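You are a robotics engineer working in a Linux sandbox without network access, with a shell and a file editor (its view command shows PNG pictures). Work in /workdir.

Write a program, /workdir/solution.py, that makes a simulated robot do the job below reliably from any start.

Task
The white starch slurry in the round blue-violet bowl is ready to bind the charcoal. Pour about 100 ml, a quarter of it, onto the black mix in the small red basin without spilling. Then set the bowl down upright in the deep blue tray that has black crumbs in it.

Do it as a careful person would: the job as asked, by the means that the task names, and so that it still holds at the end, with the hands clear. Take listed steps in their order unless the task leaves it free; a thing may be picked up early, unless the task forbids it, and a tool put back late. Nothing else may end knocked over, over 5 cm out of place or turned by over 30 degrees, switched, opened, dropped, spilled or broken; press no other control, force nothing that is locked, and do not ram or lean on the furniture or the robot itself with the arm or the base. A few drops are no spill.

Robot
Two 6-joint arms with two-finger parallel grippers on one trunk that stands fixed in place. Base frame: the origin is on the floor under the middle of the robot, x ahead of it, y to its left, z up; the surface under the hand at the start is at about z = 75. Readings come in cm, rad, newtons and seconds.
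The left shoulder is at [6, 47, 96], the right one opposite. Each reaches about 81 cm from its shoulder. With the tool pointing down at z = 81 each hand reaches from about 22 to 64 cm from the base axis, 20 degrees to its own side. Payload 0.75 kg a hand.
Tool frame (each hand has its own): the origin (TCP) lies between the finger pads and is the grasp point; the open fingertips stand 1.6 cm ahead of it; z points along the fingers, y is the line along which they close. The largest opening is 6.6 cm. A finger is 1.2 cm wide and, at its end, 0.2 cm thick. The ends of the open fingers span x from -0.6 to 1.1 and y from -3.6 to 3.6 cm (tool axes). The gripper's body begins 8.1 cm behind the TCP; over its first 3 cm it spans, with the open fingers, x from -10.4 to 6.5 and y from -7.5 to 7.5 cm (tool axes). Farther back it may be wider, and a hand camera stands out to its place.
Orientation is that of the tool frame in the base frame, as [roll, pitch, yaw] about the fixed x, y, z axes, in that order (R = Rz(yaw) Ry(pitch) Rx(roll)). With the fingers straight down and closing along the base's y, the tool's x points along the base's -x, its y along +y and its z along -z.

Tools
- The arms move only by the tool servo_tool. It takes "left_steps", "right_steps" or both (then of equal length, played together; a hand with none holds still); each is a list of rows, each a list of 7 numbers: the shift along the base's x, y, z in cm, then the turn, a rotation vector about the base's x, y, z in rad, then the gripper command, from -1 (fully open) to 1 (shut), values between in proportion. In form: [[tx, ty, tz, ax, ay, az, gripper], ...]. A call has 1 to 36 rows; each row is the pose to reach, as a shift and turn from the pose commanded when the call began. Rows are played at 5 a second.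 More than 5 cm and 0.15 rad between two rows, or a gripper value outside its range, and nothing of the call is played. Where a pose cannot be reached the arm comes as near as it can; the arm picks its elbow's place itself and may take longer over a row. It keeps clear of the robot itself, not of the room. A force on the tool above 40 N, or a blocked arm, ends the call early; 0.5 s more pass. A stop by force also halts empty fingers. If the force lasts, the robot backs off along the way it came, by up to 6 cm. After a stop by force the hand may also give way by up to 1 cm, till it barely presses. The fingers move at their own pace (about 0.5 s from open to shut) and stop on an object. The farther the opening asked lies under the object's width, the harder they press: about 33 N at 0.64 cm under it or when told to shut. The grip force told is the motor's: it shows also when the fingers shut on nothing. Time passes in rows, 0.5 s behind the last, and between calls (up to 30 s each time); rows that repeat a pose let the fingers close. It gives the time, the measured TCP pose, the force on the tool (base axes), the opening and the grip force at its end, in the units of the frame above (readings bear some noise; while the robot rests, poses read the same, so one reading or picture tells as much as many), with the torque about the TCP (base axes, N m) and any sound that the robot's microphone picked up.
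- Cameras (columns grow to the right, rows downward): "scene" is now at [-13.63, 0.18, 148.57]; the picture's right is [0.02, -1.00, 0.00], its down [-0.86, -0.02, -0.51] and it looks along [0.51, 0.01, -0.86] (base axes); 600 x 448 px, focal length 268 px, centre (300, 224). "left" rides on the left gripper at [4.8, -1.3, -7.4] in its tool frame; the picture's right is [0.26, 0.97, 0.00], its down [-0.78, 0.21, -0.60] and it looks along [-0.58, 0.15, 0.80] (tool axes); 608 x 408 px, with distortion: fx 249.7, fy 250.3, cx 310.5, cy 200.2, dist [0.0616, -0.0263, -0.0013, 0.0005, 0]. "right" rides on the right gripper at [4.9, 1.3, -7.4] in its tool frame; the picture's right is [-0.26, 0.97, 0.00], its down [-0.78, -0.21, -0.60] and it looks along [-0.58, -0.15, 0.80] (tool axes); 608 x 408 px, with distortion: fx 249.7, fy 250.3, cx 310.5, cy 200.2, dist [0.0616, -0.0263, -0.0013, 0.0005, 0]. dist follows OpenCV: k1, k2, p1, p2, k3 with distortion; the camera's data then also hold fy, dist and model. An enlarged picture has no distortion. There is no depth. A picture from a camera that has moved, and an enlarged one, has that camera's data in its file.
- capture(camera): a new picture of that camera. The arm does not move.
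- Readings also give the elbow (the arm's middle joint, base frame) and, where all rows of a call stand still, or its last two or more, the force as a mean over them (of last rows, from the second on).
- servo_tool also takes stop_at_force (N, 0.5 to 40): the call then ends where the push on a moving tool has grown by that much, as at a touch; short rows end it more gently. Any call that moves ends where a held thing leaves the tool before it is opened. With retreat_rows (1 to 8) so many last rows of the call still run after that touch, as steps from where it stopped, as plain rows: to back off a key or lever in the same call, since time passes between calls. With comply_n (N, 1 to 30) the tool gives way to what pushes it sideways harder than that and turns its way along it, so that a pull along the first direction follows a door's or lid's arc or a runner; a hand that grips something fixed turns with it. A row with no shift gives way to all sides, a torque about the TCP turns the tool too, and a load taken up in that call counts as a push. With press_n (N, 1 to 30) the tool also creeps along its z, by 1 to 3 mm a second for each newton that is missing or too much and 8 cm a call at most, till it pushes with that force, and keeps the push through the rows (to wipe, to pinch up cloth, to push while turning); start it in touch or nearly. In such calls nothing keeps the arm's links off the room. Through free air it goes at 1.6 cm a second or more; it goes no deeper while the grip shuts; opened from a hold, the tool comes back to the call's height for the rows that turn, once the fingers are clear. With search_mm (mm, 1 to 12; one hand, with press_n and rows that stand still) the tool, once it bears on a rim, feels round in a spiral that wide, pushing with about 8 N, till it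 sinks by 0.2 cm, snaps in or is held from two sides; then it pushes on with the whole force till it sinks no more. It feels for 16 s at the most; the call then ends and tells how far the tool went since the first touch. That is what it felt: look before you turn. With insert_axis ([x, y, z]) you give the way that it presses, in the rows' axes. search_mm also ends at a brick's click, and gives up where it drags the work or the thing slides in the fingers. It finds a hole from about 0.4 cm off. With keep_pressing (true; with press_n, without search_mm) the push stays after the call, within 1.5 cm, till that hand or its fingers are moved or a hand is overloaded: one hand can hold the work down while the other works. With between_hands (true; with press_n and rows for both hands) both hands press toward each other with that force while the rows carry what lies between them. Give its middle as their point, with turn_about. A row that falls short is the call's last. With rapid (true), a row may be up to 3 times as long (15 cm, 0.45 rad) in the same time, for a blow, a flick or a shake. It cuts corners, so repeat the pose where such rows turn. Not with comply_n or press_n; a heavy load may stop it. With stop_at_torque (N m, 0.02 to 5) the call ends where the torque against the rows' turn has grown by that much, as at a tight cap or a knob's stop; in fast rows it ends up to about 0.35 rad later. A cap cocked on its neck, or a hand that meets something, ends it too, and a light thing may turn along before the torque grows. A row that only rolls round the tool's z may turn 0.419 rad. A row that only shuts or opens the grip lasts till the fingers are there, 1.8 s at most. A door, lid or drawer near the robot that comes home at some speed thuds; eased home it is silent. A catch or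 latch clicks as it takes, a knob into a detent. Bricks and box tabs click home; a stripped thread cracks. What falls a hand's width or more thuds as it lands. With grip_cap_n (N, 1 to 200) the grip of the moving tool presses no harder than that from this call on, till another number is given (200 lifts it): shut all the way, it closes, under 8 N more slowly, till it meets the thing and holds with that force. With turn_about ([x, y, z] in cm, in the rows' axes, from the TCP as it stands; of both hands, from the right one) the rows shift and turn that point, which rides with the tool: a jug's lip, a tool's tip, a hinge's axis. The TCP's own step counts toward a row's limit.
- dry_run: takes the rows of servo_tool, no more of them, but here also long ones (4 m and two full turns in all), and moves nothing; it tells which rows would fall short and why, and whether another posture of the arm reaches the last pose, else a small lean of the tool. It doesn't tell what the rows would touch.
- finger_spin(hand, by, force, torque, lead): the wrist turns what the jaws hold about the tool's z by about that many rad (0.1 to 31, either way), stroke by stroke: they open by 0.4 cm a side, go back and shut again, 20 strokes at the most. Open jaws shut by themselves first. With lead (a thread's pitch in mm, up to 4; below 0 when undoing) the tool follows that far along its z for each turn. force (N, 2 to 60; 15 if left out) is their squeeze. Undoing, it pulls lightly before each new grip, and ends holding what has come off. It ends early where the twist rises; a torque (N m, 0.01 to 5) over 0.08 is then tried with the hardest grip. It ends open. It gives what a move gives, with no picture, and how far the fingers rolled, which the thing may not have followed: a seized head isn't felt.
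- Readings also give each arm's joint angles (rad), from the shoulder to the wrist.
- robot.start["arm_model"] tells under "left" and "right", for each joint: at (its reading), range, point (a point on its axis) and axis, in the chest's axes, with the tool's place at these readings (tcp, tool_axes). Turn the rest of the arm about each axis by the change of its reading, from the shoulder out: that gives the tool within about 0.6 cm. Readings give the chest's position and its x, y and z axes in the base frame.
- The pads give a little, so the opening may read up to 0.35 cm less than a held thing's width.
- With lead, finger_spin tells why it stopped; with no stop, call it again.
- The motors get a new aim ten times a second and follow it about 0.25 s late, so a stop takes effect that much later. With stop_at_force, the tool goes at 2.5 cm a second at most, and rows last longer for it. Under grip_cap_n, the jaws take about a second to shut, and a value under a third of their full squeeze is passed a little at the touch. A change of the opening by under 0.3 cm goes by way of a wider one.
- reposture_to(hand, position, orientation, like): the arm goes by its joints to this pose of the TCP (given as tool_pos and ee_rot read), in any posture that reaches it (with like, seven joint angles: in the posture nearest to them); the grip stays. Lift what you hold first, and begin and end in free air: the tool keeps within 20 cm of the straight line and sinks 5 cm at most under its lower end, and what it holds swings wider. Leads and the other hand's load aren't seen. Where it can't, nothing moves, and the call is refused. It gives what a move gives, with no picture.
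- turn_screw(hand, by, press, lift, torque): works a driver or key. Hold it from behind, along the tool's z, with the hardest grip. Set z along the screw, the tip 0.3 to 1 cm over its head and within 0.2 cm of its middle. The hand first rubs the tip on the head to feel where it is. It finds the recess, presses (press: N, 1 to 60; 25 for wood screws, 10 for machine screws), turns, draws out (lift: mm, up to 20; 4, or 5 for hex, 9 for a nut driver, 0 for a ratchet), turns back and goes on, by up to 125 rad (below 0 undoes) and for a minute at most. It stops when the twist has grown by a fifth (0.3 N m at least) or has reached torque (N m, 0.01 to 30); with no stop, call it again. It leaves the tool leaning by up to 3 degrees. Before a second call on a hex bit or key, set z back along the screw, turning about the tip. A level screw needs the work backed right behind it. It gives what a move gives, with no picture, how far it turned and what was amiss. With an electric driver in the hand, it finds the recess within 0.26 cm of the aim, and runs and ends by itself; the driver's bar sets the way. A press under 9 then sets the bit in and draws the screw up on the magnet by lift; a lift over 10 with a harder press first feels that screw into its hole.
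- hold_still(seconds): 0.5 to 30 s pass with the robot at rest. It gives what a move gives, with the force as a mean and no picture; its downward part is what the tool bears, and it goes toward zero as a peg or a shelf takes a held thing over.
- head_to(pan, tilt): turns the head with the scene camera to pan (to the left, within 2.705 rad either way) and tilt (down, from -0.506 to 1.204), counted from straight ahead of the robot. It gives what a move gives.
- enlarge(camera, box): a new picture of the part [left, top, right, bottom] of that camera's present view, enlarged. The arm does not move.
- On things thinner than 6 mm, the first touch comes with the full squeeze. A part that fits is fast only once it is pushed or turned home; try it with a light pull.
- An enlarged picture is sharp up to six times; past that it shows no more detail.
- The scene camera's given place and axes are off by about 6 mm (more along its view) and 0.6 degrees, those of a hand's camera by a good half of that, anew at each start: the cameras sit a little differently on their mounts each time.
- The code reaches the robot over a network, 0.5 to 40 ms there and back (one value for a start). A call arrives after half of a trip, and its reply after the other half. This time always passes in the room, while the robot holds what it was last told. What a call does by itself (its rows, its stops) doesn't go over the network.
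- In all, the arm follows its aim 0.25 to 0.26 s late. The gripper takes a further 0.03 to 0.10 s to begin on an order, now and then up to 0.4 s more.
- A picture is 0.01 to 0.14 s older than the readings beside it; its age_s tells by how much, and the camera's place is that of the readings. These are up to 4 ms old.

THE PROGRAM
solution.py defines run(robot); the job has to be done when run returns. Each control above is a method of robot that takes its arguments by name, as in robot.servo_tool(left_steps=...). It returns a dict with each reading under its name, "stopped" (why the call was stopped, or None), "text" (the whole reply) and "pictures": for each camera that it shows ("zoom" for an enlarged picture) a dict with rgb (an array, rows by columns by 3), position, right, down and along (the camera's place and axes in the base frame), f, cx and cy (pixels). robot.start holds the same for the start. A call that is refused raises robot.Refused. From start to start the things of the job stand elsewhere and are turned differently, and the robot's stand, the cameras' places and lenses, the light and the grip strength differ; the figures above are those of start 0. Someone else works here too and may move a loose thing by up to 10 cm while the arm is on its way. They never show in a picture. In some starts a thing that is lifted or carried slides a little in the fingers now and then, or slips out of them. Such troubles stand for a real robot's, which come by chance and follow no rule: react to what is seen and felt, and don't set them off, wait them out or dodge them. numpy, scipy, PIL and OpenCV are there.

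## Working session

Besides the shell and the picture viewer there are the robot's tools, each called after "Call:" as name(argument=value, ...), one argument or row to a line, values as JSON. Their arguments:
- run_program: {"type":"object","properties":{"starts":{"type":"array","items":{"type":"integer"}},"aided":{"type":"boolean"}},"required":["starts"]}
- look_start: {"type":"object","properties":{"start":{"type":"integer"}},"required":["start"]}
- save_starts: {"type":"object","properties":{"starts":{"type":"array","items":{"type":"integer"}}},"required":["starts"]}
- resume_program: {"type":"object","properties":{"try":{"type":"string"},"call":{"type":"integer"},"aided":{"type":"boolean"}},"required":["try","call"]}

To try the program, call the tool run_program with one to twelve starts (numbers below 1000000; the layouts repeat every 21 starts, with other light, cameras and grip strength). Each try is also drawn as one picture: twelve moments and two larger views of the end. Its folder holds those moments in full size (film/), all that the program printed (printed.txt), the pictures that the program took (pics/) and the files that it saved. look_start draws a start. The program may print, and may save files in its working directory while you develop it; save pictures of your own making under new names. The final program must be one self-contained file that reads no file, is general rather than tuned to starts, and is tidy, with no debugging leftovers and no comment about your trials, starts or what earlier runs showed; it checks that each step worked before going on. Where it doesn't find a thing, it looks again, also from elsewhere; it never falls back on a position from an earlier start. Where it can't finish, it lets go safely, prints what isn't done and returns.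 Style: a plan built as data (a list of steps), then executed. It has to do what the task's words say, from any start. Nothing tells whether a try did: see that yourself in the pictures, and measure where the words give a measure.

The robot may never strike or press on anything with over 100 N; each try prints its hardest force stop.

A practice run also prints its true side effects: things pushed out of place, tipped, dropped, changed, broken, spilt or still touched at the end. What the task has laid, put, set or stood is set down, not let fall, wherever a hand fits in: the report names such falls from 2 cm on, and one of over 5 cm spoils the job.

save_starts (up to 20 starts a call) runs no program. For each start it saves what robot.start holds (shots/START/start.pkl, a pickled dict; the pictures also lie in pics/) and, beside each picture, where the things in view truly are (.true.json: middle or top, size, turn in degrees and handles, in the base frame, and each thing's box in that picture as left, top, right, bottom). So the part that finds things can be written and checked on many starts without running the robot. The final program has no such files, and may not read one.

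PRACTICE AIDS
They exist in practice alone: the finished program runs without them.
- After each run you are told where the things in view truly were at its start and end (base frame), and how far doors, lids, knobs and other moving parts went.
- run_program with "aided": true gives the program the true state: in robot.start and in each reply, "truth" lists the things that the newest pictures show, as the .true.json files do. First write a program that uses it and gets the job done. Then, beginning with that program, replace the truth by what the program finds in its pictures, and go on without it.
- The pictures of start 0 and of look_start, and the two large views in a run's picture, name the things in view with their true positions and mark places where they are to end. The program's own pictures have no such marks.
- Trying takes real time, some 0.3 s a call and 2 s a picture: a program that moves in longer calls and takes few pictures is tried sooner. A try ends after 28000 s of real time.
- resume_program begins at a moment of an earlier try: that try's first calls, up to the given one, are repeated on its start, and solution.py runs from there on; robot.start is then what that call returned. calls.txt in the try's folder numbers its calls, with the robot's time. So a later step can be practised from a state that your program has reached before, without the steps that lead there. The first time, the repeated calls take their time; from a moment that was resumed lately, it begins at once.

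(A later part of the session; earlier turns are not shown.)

```bash
cd /workdir && wc -l src/*.py && cat build.sh && cat src/a_head.py src/b_vision.py
```

```text
   90 src/a_head.py
  245 src/b_vision.py
  199 src/c_robot.py
  518 src/d_job.py
   69 src/e_plan.py
   38 src/z_dev.py
 1159 total
cat src/a_head.py src/b_vision.py src/c_robot.py src/d_job.py src/e_plan.py $1 src/z_dev.py > solution.py
python3 -c "import ast;ast.parse(open('solution.py').read())"
"""Pour a quarter of the slurry onto the charcoal mix, then stand the bowl in the deep blue tray.

The left hand pinches the bowl's rim, tips it over the basin and puts it back on the table,
where the fall of the level tells how much went out. The right hand then takes it to the tray.
All poses come from fitting the things' known outlines to pictures. Lengths are in cm.
"""
from collections import namedtuple

import cv2
import numpy as np
from scipy.ndimage import gaussian_filter1d
from scipy.optimize import least_squares
from scipy.spatial.transform import Rotation

TABLE = 75.0
UP = np.array([0.0, 0.0, 1.0])

# The bowl. Its frame lies in the middle of the rolled rim, z up, y toward the gripping hand.
RIM_RADIUS, RIM_TUBE, RIM_HEIGHT = 10.62, 0.52, 9.78
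FOOT_RADIUS = 7.6
WALL_DEPTH = [-0.5, 0.0, 1.2, 3.0, 5.0, 7.0, 8.0, 8.6, 9.0, 9.15]
WALL_RADIUS = [10.6, 10.1, 9.65, 9.1, 8.5, 8.0, 7.72, 7.45, 7.1, 6.7]

BASIN_RADIUS, BASIN_TUBE, BASIN_HEIGHT, MIX_HEIGHT = 8.45, 0.42, 7.8, 3.0
TRAY_HALF, TRAY_CORNER, TRAY_TUBE = np.array([18.3, 14.15]), 2.6, 0.4
TRAY_FLOOR_HALF, TRAY_FLOOR, TRAY_HEIGHT = np.array([16.4, 12.2]), 0.4, 5.5
PIPE_RADIUS, PIPE_TOP = 2.05, 12.0


# ---------------------------------------------------------------- geometry

def unit(v):
    v = np.asarray(v, float)
    return v / np.maximum(np.linalg.norm(v, axis=-1, keepdims=True), 1e-9)


def turn(axis, degrees):
    return Rotation.from_euler(axis, degrees, degrees=True).as_matrix()


def frame(position=(0, 0, 0), rotation=np.eye(3)):
    pose = np.eye(4)
    pose[:3, :3], pose[:3, 3] = rotation, position
    return pose


def place(pose, points):
    return np.asarray(points) @ pose[:3, :3].T + pose[:3, 3]


def difference(a, b):
    """Shift and rotation vector that lead from pose a to pose b."""
    return b[:3, 3] - a[:3, 3], Rotation.from_matrix(b[:3, :3] @ a[:3, :3].T).as_rotvec()


def blend(a, b, share):
    shift, spin = difference(a, b)
    return frame(a[:3, 3] + share * shift, Rotation.from_rotvec(share * spin).as_matrix() @ a[:3, :3])


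def facing(centre, axis, toward):
    """Frame at centre with z along axis and y as near to toward as can be."""
    x = unit(np.cross(toward, axis))
    return frame(centre, np.column_stack([x, np.cross(axis, x), axis]))


def heading(degrees):
    return np.array([np.cos(np.radians(degrees)), np.sin(np.radians(degrees)), 0.0])


def tilt_of(pose):
    return float(np.degrees(np.arccos(np.clip(pose[2, 2], -1, 1))))


def box_distance(points, half, corner):
    """Signed distance of points from a rounded rectangle about the origin."""
    d = np.abs(points[..., :2]) - half + corner
    return np.linalg.norm(np.maximum(d, 0), axis=-1) + np.minimum(d.max(axis=-1), 0) - corner


def slurry_volume(tilt, level):
    """Millilitres in the bowl at this tilt (degrees), up to a level counted from the rim's middle."""
    depth = np.linspace(WALL_DEPTH[0], WALL_DEPTH[-1], 400)
    radius = np.interp(depth, WALL_DEPTH, WALL_RADIUS)
    tilt = np.radians(max(tilt, 0.5))
    chord = np.clip((level + depth * np.cos(tilt)) / np.sin(tilt) / radius, -1, 1)
    area = radius ** 2 * (np.arccos(-chord) + chord * np.sqrt(1 - chord ** 2))
    return float(np.sum(area[1:] + area[:-1]) / 2 * (depth[1] - depth[0]))


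# ---------------------------------------------------------------- pictures

Outline = namedtuple("Outline", "points along tube")
Sighting = namedtuple("Sighting", "pose seen")
AROUND = np.array([heading(a) for a in range(0, 360, 3)])


def circle(radius, tube):
    return Outline(radius * AROUND, np.cross(UP, AROUND), tube)


def rounded_rectangle(half, corner, tube):
    points, outward = [], []
    for quarter in range(4):
        out, along = heading(90 * quarter), heading(90 * quarter + 90)
        reach, length = half[quarter % 2], half[1 - quarter % 2] - corner
        for s in np.arange(-length, length, 0.9):
            points.append(reach * out + s * along)
            outward.append(out)
        for a in (15, 45, 75):
            outward.append(heading(90 * quarter + a))
            points.append((reach - corner) * out + length * along + corner * outward[-1])
    return Outline(np.array(points), np.cross(UP, outward), tube)


BOWL_RIM = circle(RIM_RADIUS, RIM_TUBE)
BASIN_RIM = circle(BASIN_RADIUS, BASIN_TUBE)
TRAY_RIM = rounded_rectangle(TRAY_HALF, TRAY_CORNER, TRAY_TUBE)


class View:
    """A picture, its camera, and maps of the colours that tell the things apart."""

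    def __init__(self, picture, mount=np.eye(4)):
        axes = Rotation.from_matrix([picture["right"], picture["down"], picture["along"]]).as_matrix()
        self.camera = frame(picture["position"], axes.T) @ mount
        self.eye, self.axes = self.camera[:3, 3], self.camera[:3, :3].T
        self.focal = np.array([picture["f"], picture.get("fy", picture["f"])])
        self.centre = np.array([picture["cx"], picture["cy"]])
        self.distortion = picture.get("dist", np.zeros(5))
        r, g, b = cv2.split(np.asarray(picture["rgb"], np.float32))
        self.size = np.array(r.shape[::-1])
        blue = b - np.maximum(r, g)
        self.violet = np.maximum(blue - 2.5 * np.maximum(g - r - 0.06 * b, 0), 0)
        self.azure = np.maximum(np.minimum(b - 2 * r, 3 * (g - r)), 0)
        self.grey = np.minimum(np.minimum(r, g), b)
        self.pale = 255 * np.clip(1 - blue / (b + 20), 0, 1)
        self.red = 255 * np.clip((r - 1.25 * g) / (0.3 * r + 3), 0, 1) * (r > 1.3 * b)
        self.neutral = (255 - self.red) * (blue < 0.3 * b + 5)
        self.dim = -60 * np.log(0.25 * r + 0.75 * g + 8)
        self.crimson = 60 * np.log((r + 8) / (g + 8))

    def project(self, points):
        d = (np.asarray(points) - self.eye) @ self.axes.T
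        x, y = np.moveaxis(d[..., :2] / np.maximum(d[..., 2:], 0.5), -1, 0)
        k1, k2, p1, p2, k3 = self.distortion
        r2 = np.minimum(x * x + y * y, 2.5)
        k = 1 + r2 * (k1 + r2 * (k2 + r2 * k3))
        return np.stack([x * k + 2 * p1 * x * y + p2 * (r2 + 2 * x * x),
                         y * k + 2 * p2 * x * y + p1 * (r2 + 2 * y * y)], -1) * self.focal + self.centre

    def sample(self, image, points):
        """Values of a map at a 2-D array of points; NaN outside the picture."""
        uv = (self.project(points) - 0.5).astype(np.float32)
        return cv2.remap(image, uv[..., 0], uv[..., 1], cv2.INTER_LINEAR,
                         borderMode=cv2.BORDER_CONSTANT, borderValue=np.nan)

    def pixel(self, point):
        """Size of a pixel at this point."""
        return np.linalg.norm(point - self.eye) / self.focal[0]

    def silhouette(self, outline, pose):
        """Outer edge of a tubular rim as seen from here, and the directions across that edge."""
        points = place(pose, outline.points)
        across = unit(np.cross(points - self.eye, outline.along @ pose[:3, :3].T))
        across *= np.sign(np.sum(across * (points - pose[:3, 3])))
        return points + outline.tube * across, across

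    def edges(self, image, points, across, reach, least):
        """Offsets across the outline to where the map falls most steeply, and which are clear."""
        blur = max(0.08, 0.8 * self.pixel(points.mean(axis=0)), reach / 8)
        step = blur / 2
        offsets = np.arange(-reach - 2 * step, reach + 2.5 * step, step)
        profile = self.sample(image, points[:, None] + offsets[:, None] * across[:, None])
        fall = np.nan_to_num(-5 * gaussian_filter1d(profile, 2, axis=1, order=1, mode="nearest"))
        best = np.argmax((fall * (1 - 0.4 * (offsets / reach) ** 2))[:, 1:-1], axis=1) + 1
        before, peak, after = (fall[np.arange(len(points)), best + k] for k in (-1, 0, 1))
        fine = np.clip(0.5 * (before - after) / np.minimum(before - 2 * peak + after, -1e-6), -1, 1)
        return offsets[best] + step * fine, (peak > least) & (peak >= before) & (peak >= after)

    def contrast(self, image, points, across, width, cap):
        """How well the map falls across each of several outlines, from 0 to 1."""
        fall = self.sample(image, points - width * across) - self.sample(image, points + width * across)
        return np.clip(np.nan_to_num(fall) / cap, -0.3, 1).mean(axis=-1)

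    def plan(self, image, xs, ys, height):
        """The map as it lies on a level plane."""
        grid = np.stack(np.broadcast_arrays(xs[:, None], ys[None, :], height), -1)
        return np.nan_to_num(self.sample(image, grid))


def fit_outline(view, image, outline, pose, free, reaches=(1.2, 0.6, 0.3), least=20):
    """Move an outline onto the edges of a map. free: which of x, y, z and the three turns may change."""
    free, seen = list(free), 0.0
    for reach in reaches:
        reach = max(reach, 2.5 * view.pixel(pose[:3, 3]))
        points, across = view.silhouette(outline, pose)
        offsets, clear = view.edges(image, points, across, reach, least)
        if clear.sum() < 15:
            return Sighting(pose, 0.0)
        arms = (points - pose[:3, 3]) @ pose[:3, :3]
        slopes = np.hstack([across, np.cross(arms, across @ pose[:3, :3]) / 10])[clear][:, free]
        fit = least_squares(lambda x: np.r_[slopes @ x - offsets[clear], 0.02 * x], np.zeros(len(free)),
                            loss="cauchy", f_scale=0.15 * reach)
        change = np.zeros(6)
        change[free] = fit.x
        pose = frame(pose[:3, 3] + change[:3], pose[:3, :3] @ Rotation.from_rotvec(change[3:] / 10).as_matrix())
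        seen = np.sum(np.abs(fit.fun[:-len(free)]) < 0.3 * reach) / len(points)
    return Sighting(pose, seen)


def slide_onto(view, image, outline, pose, span, cap, level=False):
    """Slide an outline, level or else across the line of sight, to where it matches best."""
    points, across = view.silhouette(outline, pose)
    plane = facing(pose[:3, 3], UP if level else unit(pose[:3, 3] - view.eye), view.axes[0])
    steps = np.arange(-span, span + 0.01, 0.3)
    shifts = (steps[:, None, None] * plane[:3, 0] + steps[None, :, None] * plane[:3, 1]).reshape(-1, 3)
    score = view.contrast(image, points[::2] + shifts[:, None], across[::2], 0.3, cap)
    return frame(shifts[np.argmax(score)]) @ pose


def track_bowl(view, guess, span=3.0):
    """Fit the bowl's place and tilt near a guess."""
    guess = slide_onto(view, view.violet, BOWL_RIM, guess, span, 80)
    return fit_outline(view, view.violet, BOWL_RIM, guess, range(5), (1.6, 1.0, 0.6, 0.3, 0.3))


def search_bowl(view, guess):
    """Fit the bowl near a guess; if that is not clear, also as if it had drooped or swung."""
    best = Sighting(guess, 0.0)
    for droop, swing in [(0, 0)] + [(x, y) for x in (0, 8, -8, 16, 26, 36) for y in (0, 8, -8)]:
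        sighting = track_bowl(view, guess @ frame([0, 0, -0.2 * droop], turn("xy", [droop, swing])), 5.0)
        if sighting.seen > best.seen and np.linalg.norm(sighting.pose[:3, 3] - guess[:3, 3]) < 5 + 0.3 * abs(droop):
            best = sighting
        if best.seen > 0.6:
            break
    return best


def measure_slurry(view, bowl):
    """Millilitres in the standing bowl, from the slurry's edge on the far wall; None if it is unclear."""
    def shore(depth):
        return place(bowl, np.interp(depth, WALL_DEPTH, WALL_RADIUS) * AROUND - depth * UP)

    across = view.silhouette(BOWL_RIM, frame(-7.5 * UP) @ bowl)[1]
    inward = np.linalg.inv(bowl)
    local, eye = place(inward, shore(7.5)), place(inward, view.eye)
    exits = local + (eye - local) * (local[:, 2] / (local[:, 2] - eye[2]))[:, None]
    shown = np.linalg.norm(exits, axis=1) < RIM_RADIUS - 1.6
    depths = np.arange(5.0, 9.0, 0.1)
    depth = depths[np.argmax(view.contrast(view.pale, np.array([shore(d)[shown] for d in depths]), across[shown], 0.15, 120))]
    for _ in range(3):
        offsets, clear = view.edges(view.pale, shore(depth), across, 0.35, 30)
        rate = np.sum((shore(depth - 0.1) - shore(depth)) * across, axis=1) / 0.1
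        use = shown & clear & (rate > 0.4)
        if use.sum() < 15:
            return None
        depth -= np.median(offsets[use] / rate[use])
    return slurry_volume(0, -depth)


CELL = 0.5
TABLE_XS, TABLE_YS = np.arange(5, 95, CELL), np.arange(-85, 75, CELL)


def band_mean(plan, half, corner, low, high, yaw=0.0, cell=CELL):
    """Mean of a plan over a band from low to high outside a rounded rectangle, at every place."""
    n = int((np.hypot(*half) + high) / cell) + 1
    steps = cell * np.arange(-n, n + 1)
    grid = np.stack(np.meshgrid(steps, steps, indexing="ij"), -1) @ turn("z", yaw)[:2, :2]
    distance = box_distance(grid, half, corner)
    kernel = ((distance >= low) & (distance <= high)).astype(np.float32)
    return cv2.filter2D(plan.astype(np.float32), -1, kernel / kernel.sum(), borderType=cv2.BORDER_CONSTANT)


def ring_mean(plan, inner, outer, cell=CELL):
    return band_mean(plan, np.array([inner, inner]), inner, 0, outer - inner, cell=cell)


def peak(score, xs, ys, height, yaw=0.0):
    i, j = np.unravel_index(np.argmax(score), score.shape)
    return Sighting(frame([xs[i], ys[j], height], turn("z", yaw)), float(score[i, j]))


def spot_bowl(view):
    """A violet ring with white inside it, anywhere on the table."""
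    height = TABLE + RIM_HEIGHT
    violet = np.minimum(view.plan(view.violet, TABLE_XS, TABLE_YS, height) / 90, 1)
    white = ring_mean(view.plan(view.grey, TABLE_XS, TABLE_YS, TABLE + 2.5) > 100, 0.1, 7)
    ring = ring_mean(violet, 9.8, 11.0) - ring_mean(violet, 11.9, 13.0)
    return peak(ring * np.minimum(0.5 + white, 1), TABLE_XS, TABLE_YS, height)


def spot_basin(view):
    """A black or grey patch of the mix's size with red all round it, inside a rim darker than the table."""
    neutral, red = (view.plan(image, TABLE_XS, TABLE_YS, TABLE + MIX_HEIGHT) / 255 for image in (view.neutral, view.red))
    score = ring_mean(neutral, 0.1, 4.5) * ring_mean(red, 7.0, 9.0) ** 2
    mix = peak(score, TABLE_XS, TABLE_YS, TABLE + BASIN_HEIGHT)
    return Sighting(slide_onto(view, view.dim, BASIN_RIM, mix.pose, 3.0, 15, level=True), mix.seen)


def spot_tray(view):
    """A large azure rectangle at any turn."""
    height = TABLE + TRAY_HEIGHT
    azure = np.minimum(view.plan(view.azure, TABLE_XS, TABLE_YS, height) / 70, 1)
    return max((peak(band_mean(azure, TRAY_HALF, TRAY_CORNER, -1.5, 0, yaw)
                     - band_mean(azure, TRAY_HALF, TRAY_CORNER, 1, 2.5, yaw), TABLE_XS, TABLE_YS, height, yaw)
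                for yaw in range(0, 180, 5)), key=lambda sighting: sighting.seen)


def track_basin(view, guess):
    """Fit the basin's rim, which is darker or, in other light, more purely red than the table."""
    maps = (view.dim, view.crimson)
    guesses = [guess] + [slide_onto(view, image, BASIN_RIM, guess, 3.0, 15, level=True) for image in maps]
    return max((fit_outline(view, image, BASIN_RIM, pose, (0, 1), (0.5, 0.3), 6) for image in maps for pose in guesses),
               key=lambda sighting: sighting.seen)


def track_tray(view, guess):
    return fit_outline(view, view.azure, TRAY_RIM, guess, (0, 1, 2, 5), (2.0, 1.2, 0.6, 0.4))


def spot_pipe(view, tray):
    """The thin bright ring of the pipe's upper end, standing somewhere in the tray."""
    cell, height = 0.1, tray[2, 3] - TRAY_HEIGHT + PIPE_TOP
    xs, ys = (tray[k, 3] + np.arange(-21, 21, cell) for k in (0, 1))
    grey = view.plan(view.grey, xs, ys, height)
    ridge = np.minimum(cv2.morphologyEx(grey, cv2.MORPH_TOPHAT, np.ones((7, 7))) / 35, 1)
    beside = np.maximum(ring_mean(ridge, 1.2, 1.55, cell), ring_mean(ridge, 2.4, 2.75, cell))
    score = ring_mean(ridge, 1.87, 2.07, cell) - beside
    grid = np.stack(np.broadcast_arrays(xs[:, None], ys[None, :], height), -1)
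    inside = box_distance(place(np.linalg.inv(tray), grid), TRAY_FLOOR_HALF, 1.0) < 0
    return peak(score * inside, xs, ys, height)
```

```bash
cd /workdir && cat src/c_robot.py src/e_plan.py src/z_dev.py
```

```text
# ---------------------------------------------------------------- the robot

class Trouble(Exception):
    """A step did not work out; the hands are to be freed and the plan made anew."""


JOINTS = [0, 1, 3, 4, 5, 6]
JOINT_PLAY = np.array([4, 17, 8, 4, 5, 4]) * 1e-3   # how far friction holds each joint behind its command
JOINT_SAG = 5.7 / np.repeat([16000, 5000], 3)       # the bowl's weight over each joint's stiffness, rad per cm of lever
MOST_BURDEN = 18.0                                  # N m that the shoulder can still raise
WIDEST = 6.6
FINGERS_DOWN = np.diag([-1.0, 1.0, -1.0])


class Arm:
    """Kinematics of one arm, and joint paths turned into servo rows that lead the joints' friction."""

    def __init__(self, start, side):
        model, chest = start["arm_model"][side], np.array(start["chest position"])
        self.side, self.sign = side, 1 if side == "left" else -1
        self.home = np.array(model["at"])[JOINTS]
        self.limits = np.array(model["range"])[JOINTS]
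        self.pivots = np.array(model["point"])[JOINTS] + chest
        self.axes = unit(np.array(model["axis"])[JOINTS])
        self.tool = frame(model["tcp"] + chest, Rotation.from_matrix(np.transpose(model["tool_axes"])).as_matrix())
        self.shoulder = self.pivots[1]
        self.command, self.lead = self.home.copy(), np.zeros(6)
        self.opening = WIDEST
        self.load = None            # where the bowl's weight hangs in the tool frame, while the arm bears it
        self.read(start)

    def read(self, reply):
        self.angles = np.array(reply[self.side + "_joint angles"])[JOINTS]
        self.width, self.squeeze = reply[self.side + "_gripper_width"], reply[self.side + "_finger_force"]
        self.push = reply[self.side + "_contact_force"][2]
        self.pose = self.forward(self.angles)[0]

    def homeward(self, pose):
        """The level direction from a pose to the shoulder."""
        return unit((self.shoulder - pose[:3, 3]) * [1, 1, 0])

    def forward(self, angles):
        """Tool pose and Jacobian at these joint angles."""
        chain, axes, pivots = np.eye(4), np.empty((6, 3)), np.empty((6, 3))
        turns = Rotation.from_rotvec(self.axes * (angles - self.home)[:, None]).as_matrix()
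        for k, rotation in enumerate(turns):
            axes[k], pivots[k] = chain[:3, :3] @ self.axes[k], place(chain, self.pivots[k])
            chain = chain @ frame(self.pivots[k] - rotation @ self.pivots[k], rotation)
        pose = chain @ self.tool
        return pose, np.vstack([np.cross(axes, pose[:3, 3] - pivots).T, axes.T])

    def solve(self, pose, angles):
        """Joint angles for a pose, found from a nearby posture; None if it is out of reach."""
        weights = np.repeat([1.0, 20.0], 3)
        low, high = self.limits.T
        for _ in range(30):
            reached, jacobian = self.forward(angles)
            error = np.concatenate(difference(reached, pose)) * weights
            if np.linalg.norm(error) < 0.02:
                return angles
            jacobian = jacobian * weights[:, None]
            step = np.linalg.solve(jacobian.T @ jacobian + 0.1 * np.eye(6), jacobian.T @ error)
            angles = np.clip(angles + step * min(1, 0.4 / np.abs(step).max()), low + 0.05, high - 0.05)
        return None

    def posture(self, pose):
        """Joint angles for a pose with the elbow up and the wrist bent down; None if there are none."""
        way = pose[:3, 3] - 20 * pose[:3, 2] - self.shoulder
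        seed = np.array([-self.sign * np.arctan2(way[1], way[0]), 0.2, 1.5, 0.0, 1.2, 0.0])
        reached, jacobian = self.forward(seed)
        seed[5] = difference(reached, pose)[1] @ jacobian[3:, 5]
        angles = self.solve(pose, seed)
        return angles if angles is not None and angles[4] > 0.2 else None

    def trace(self, poses, angles):
        """Joint angles along a run of poses; None if any is out of reach."""
        path = []
        for pose in poses:
            angles = self.solve(pose, angles)
            if angles is None or angles[4] < 0.12:
                return None
            path.append(angles)
        return path

    def burden(self, angles, bowl):
        """Torque on the shoulder, in N m, from the arm's own weight and from the bowl at this pose."""
        pose, jacobian = self.forward(angles)
        wrist = (pose[:3, 3] - 20 * pose[:3, 2] - self.shoulder) * [1, 1, 0]
        levers = jacobian[2, 2] - jacobian[2, 1], np.linalg.norm(wrist), (bowl[:3, 3] - self.shoulder) @ unit(wrist)
        return np.dot([0.147, 0.2, 0.069], levers)

    def slack(self, angles):
        """The least and the most that the command can be ahead of resting joints."""
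        if self.load is None:
            return -JOINT_PLAY, JOINT_PLAY
        pose, jacobian = self.forward(angles)
        sag = JOINT_SAG * (np.r_[UP, np.cross(pose[:3, :3] @ self.load, UP)] @ jacobian)
        return sag - 1.3 * JOINT_PLAY, sag + 1.3 * JOINT_PLAY

    def commands(self, path):
        """Joint commands that take the joints along a path from where they stand."""
        lead, commands = self.lead, []
        for before, angles in zip([self.angles] + list(path), path):
            lead = np.clip(lead + 5 * (angles - before), *self.slack(angles))
            commands.append(self.command + angles - self.angles + lead - self.lead)
        return commands + commands[-1:] * 2

    def rows(self, commands):
        origin = self.forward(self.command)[0]
        return [[*map(float, np.concatenate(difference(origin, self.forward(command)[0]))), 1 - 2 * self.opening / WIDEST]
                for command in commands]

    def moved(self, command, reply):
        """Keep track of the command and of how far it is ahead of the joints."""
        before = self.angles
        self.read(reply)
        if reply["stopped"]:
            self.command, self.lead = self.angles.copy(), np.zeros(6)
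        else:
            self.lead = np.clip(self.lead + command - self.command - (self.angles - before), *self.slack(self.angles))
            self.command = command


def ease(count):
    return (1 - np.cos(np.linspace(0, np.pi, max(int(np.ceil(count)), 3) + 1)[1:])) / 2


def line(a, b, speed):
    """Poses, one for each row, from a to b at a mean speed in cm/s, starting and ending gently."""
    shift, spin = difference(a, b)
    length = max(np.linalg.norm(shift), 30 * np.linalg.norm(spin))
    return [blend(a, b, share) for share in ease(5 * length / speed + 2)]


class Body:
    """Both arms and the cameras."""

    def __init__(self, robot):
        self.robot = robot
        self.arms = {side: Arm(robot.start, side) for side in ("left", "right")}
        self.scene = None           # the newest scene picture
        self.mount = np.eye(4)      # how the scene camera sits off its given place

    def play(self, paths):
        """Run joint paths of equal length, given per arm."""
        commands = {arm: arm.commands(path) for arm, path in paths.items()}
        count = len(next(iter(commands.values())))
        for first in range(0, count, 36):
            parts = {arm: run[first:first + 36] for arm, run in commands.items()}
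            reply = self.robot.servo_tool(**{arm.side + "_steps": arm.rows(part) for arm, part in parts.items()})
            for arm, part in parts.items():
                arm.moved(part[-1], reply)
            if reply["stopped"]:
                raise Trouble(f"the arm was stopped: {reply['stopped']}")

    def follow(self, arm, poses):
        path = arm.trace(poses, arm.angles)
        if path is None:
            raise Trouble(f"the way is out of the {arm.side} arm's reach")
        self.play({arm: path})

    def move(self, arm, pose, speed):
        self.follow(arm, line(arm.pose, pose, speed))

    def swing(self, goals):
        """Take empty hands through free air to these joint angles."""
        count = max(np.abs((goal - arm.angles) * [1.3, 1.3, 1, 0.7, 0.7, 0.6]).max() for arm, goal in goals.items()) / 0.055
        self.play({arm: [arm.angles + share * (goal - arm.angles) for share in ease(count)]
                   for arm, goal in goals.items()})

    def set_fingers(self, arm, *openings):
        """Open or shut the fingers by way of these openings, with the arm still."""
        rows = []
        for arm.opening in openings:
            rows += arm.rows([arm.command] * 3)
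        arm.moved(arm.command, self.robot.servo_tool(**{arm.side + "_steps": rows}))

    def wait(self, seconds):
        reply = self.robot.hold_still(seconds=seconds)
        for arm in self.arms.values():
            arm.read(reply)

    def overview(self):
        self.scene = self.robot.capture(camera="scene")["pictures"]["scene"]
        return View(self.scene, self.mount)

    def close_up(self, point, radius):
        """An enlarged scene picture of the ball of this radius about a point."""
        whole = View(self.scene, self.mount)
        half = radius * whole.focal[0] / ((point - whole.eye) @ whole.axes[2]) * whole.size / whole.size[1]
        half = np.minimum(half, whole.size / 2)
        middle = np.clip(whole.project(point), half, whole.size - half)
        reply = self.robot.enlarge(camera="scene", box=[*map(float, middle - half), *map(float, middle + half)])
        return View(reply["pictures"]["zoom"], self.mount)

    def hand_view(self, arm):
        return View(self.robot.capture(camera=arm.side)["pictures"][arm.side])


# ---------------------------------------------------------------- the plan

Step = namedtuple("Step", "what action arguments", defaults=[()])

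LOOK = [Step("look over the table", Job.survey)]
LET_GO = [Step("let go", Job.let_go)] + LOOK
PUT_BACK = [Step("right the bowl", Job.right_bowl),
            Step("put the bowl back on the table", Job.put_on_table)] + LET_GO
PUT_IN_TRAY = [Step("set the bowl in the tray", Job.put_in_tray)] + LET_GO
LIFT = [Step("draw the bowl near enough", Job.draw_near),
        Step("lift the bowl", Job.lift)]
POUR = [Step("grip the bowl with the left hand", Job.take, ("left",))] + LIFT + [
        Step("carry the bowl to the basin", Job.bring_to_basin),
        Step("aim the lip at the mix", Job.aim_lip),
        Step("pour", Job.dose)] + PUT_BACK
STOW = [Step("grip the bowl with the right hand", Job.take, ("right",))] + LIFT + PUT_IN_TRAY
LOWER = [Step("lower the bowl", Job.lower)] + LET_GO
RETREAT = [Step("take the bowl back", Job.retreat)] + LOWER

MOST_POURS, MOST_TROUBLES = 4, 16


def next_steps(job):
    """What is still to do, by the last look over the table."""
    if job.in_tray():
        return []
    return POUR if job.poured < DOSE_ML - SHORT_ML and job.pours < MOST_POURS else STOW


def way_out(job, failures):
    """The steps that free the hands, after so many plans in a row have failed."""
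    if job.arm is None:
        return LOOK
    if not job.holding() or failures > 5:
        return LET_GO
    if job.landing() is not None:
        return LOWER
    if failures > 3:
        return RETREAT
    return PUT_IN_TRAY if job.arm.side == "right" and failures < 3 else PUT_BACK


def report(job):
    undone = [text for text, failed in (
        (f"about {job.poured:.0f} ml are poured, not {DOSE_ML:.0f} ml", abs(job.poured - DOSE_ML) > 2 * SHORT_ML),
        (f"about {job.spilt:.0f} ml were spilt", job.spilt > 0),
        ("the bowl does not stand in the tray", job.bowl is None or job.tray is None or not job.in_tray())) if failed]
    print("Not done: " + "; ".join(undone) + "." if undone else
          f"Done: about {job.poured:.0f} ml poured, and the bowl stands in the tray.")


def run(robot):
    job, plan, troubles, failures = Job(robot), LOOK, 0, 0
    while plan:
        for step in plan:
            note("==", step.what)
            try:
                step.action(job, *step.arguments)
            except (Trouble, robot.Refused) as trouble:
                print(f"Could not {step.what}: {trouble}.")
                note("TROUBLE", str(trouble))
                troubles, failures = troubles + 1, failures + 1
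                plan = way_out(job, failures) if troubles < MOST_TROUBLES or job.arm is not None else []
                break
        else:
            plan, failures = next_steps(job) if troubles < MOST_TROUBLES else [], 0
    report(job)




# ---- development harness
import pickle as _pk, traceback as _tb, builtins as _bi
_log = open("notes.txt", "w")
_state = dict(t=0.0, n=0, truth={}, pics=[])
def note(*a):
    f = lambda v: np.array2string(np.asarray(v, float), precision=2, suppress_small=True, separator=",") if isinstance(v, (np.ndarray, float, np.floating)) else str(v)
    extra = ""
    if a[0] == "==": _state["step"] = a[1]
    b = _state["truth"].get("purple mixing bowl")
    if a[0] in ("held", "level", "sink") and b: extra = f" || true {b['centre']} tilt {b['tilt']}"
    _log.write(f"{_state['t']:6.1f} #{_state['n']} " + " ".join(map(f, a)) + extra + "\n"); _log.flush()
class _Spy:
    def __init__(s, r): s._r = r; s.start = r.start; s.Refused = r.Refused
    def __getattr__(s, k):
        def call(**kw):
            o = getattr(s._r, k)(**kw); _state["n"] += 1; _state["t"] = o.get("time_s", _state["t"])
            for t in o.get("truth") or []: _state["truth"][t["name"]] = t
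            if o.get("stopped"): note("STOPPED", o["stopped"])
            if "sound" in o.get("text", "") or "heard" in o.get("text", ""): note("SOUND", [l for l in o["text"].splitlines() if "sound" in l or "heard" in l])
            for c, p in o.get("pictures", {}).items(): _state["pics"].append(dict(n=_state["n"], t=_state["t"], cam=c, pic=p, truth=o.get("truth")))
            return o
        return call
_J = []
note_cost = []
_moved = Arm.moved
def _spy_moved(s, command, reply):
    before = s.angles.copy(); _moved(s, command, reply); p = s.side + "_"
    _J.append(dict(n=_state["n"], t=reply["time_s"], side=s.side, before=before, q=s.angles.copy(), cmd=np.array(command), lead=s.lead.copy(), F=reply[p + "contact_force"], T=reply[p + "wrist_torque"], w=s.width, ff=reply[p + "finger_force"], opening=s.opening, stopped=reply["stopped"], bowl=_state["truth"].get("purple mixing bowl"), step=_state.get("step")))
    if s.opening == 0 and reply[p + "finger_force"] < 16: note("WEAK", reply[p + "finger_force"], s.width)
Arm.moved = _spy_moved
_run = run
def run(robot):
    try: _run(_Spy(robot))
    except Exception: note(_tb.format_exc()); print("CRASH", _tb.format_exc().splitlines()[-1])
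    _pk.dump(dict(J=_J, start={k: v for k, v in robot.start.items() if k != "pictures"}), open("joints.pkl", "wb"))
    _pk.dump(_state["pics"], open("pics.pkl", "wb"))
```

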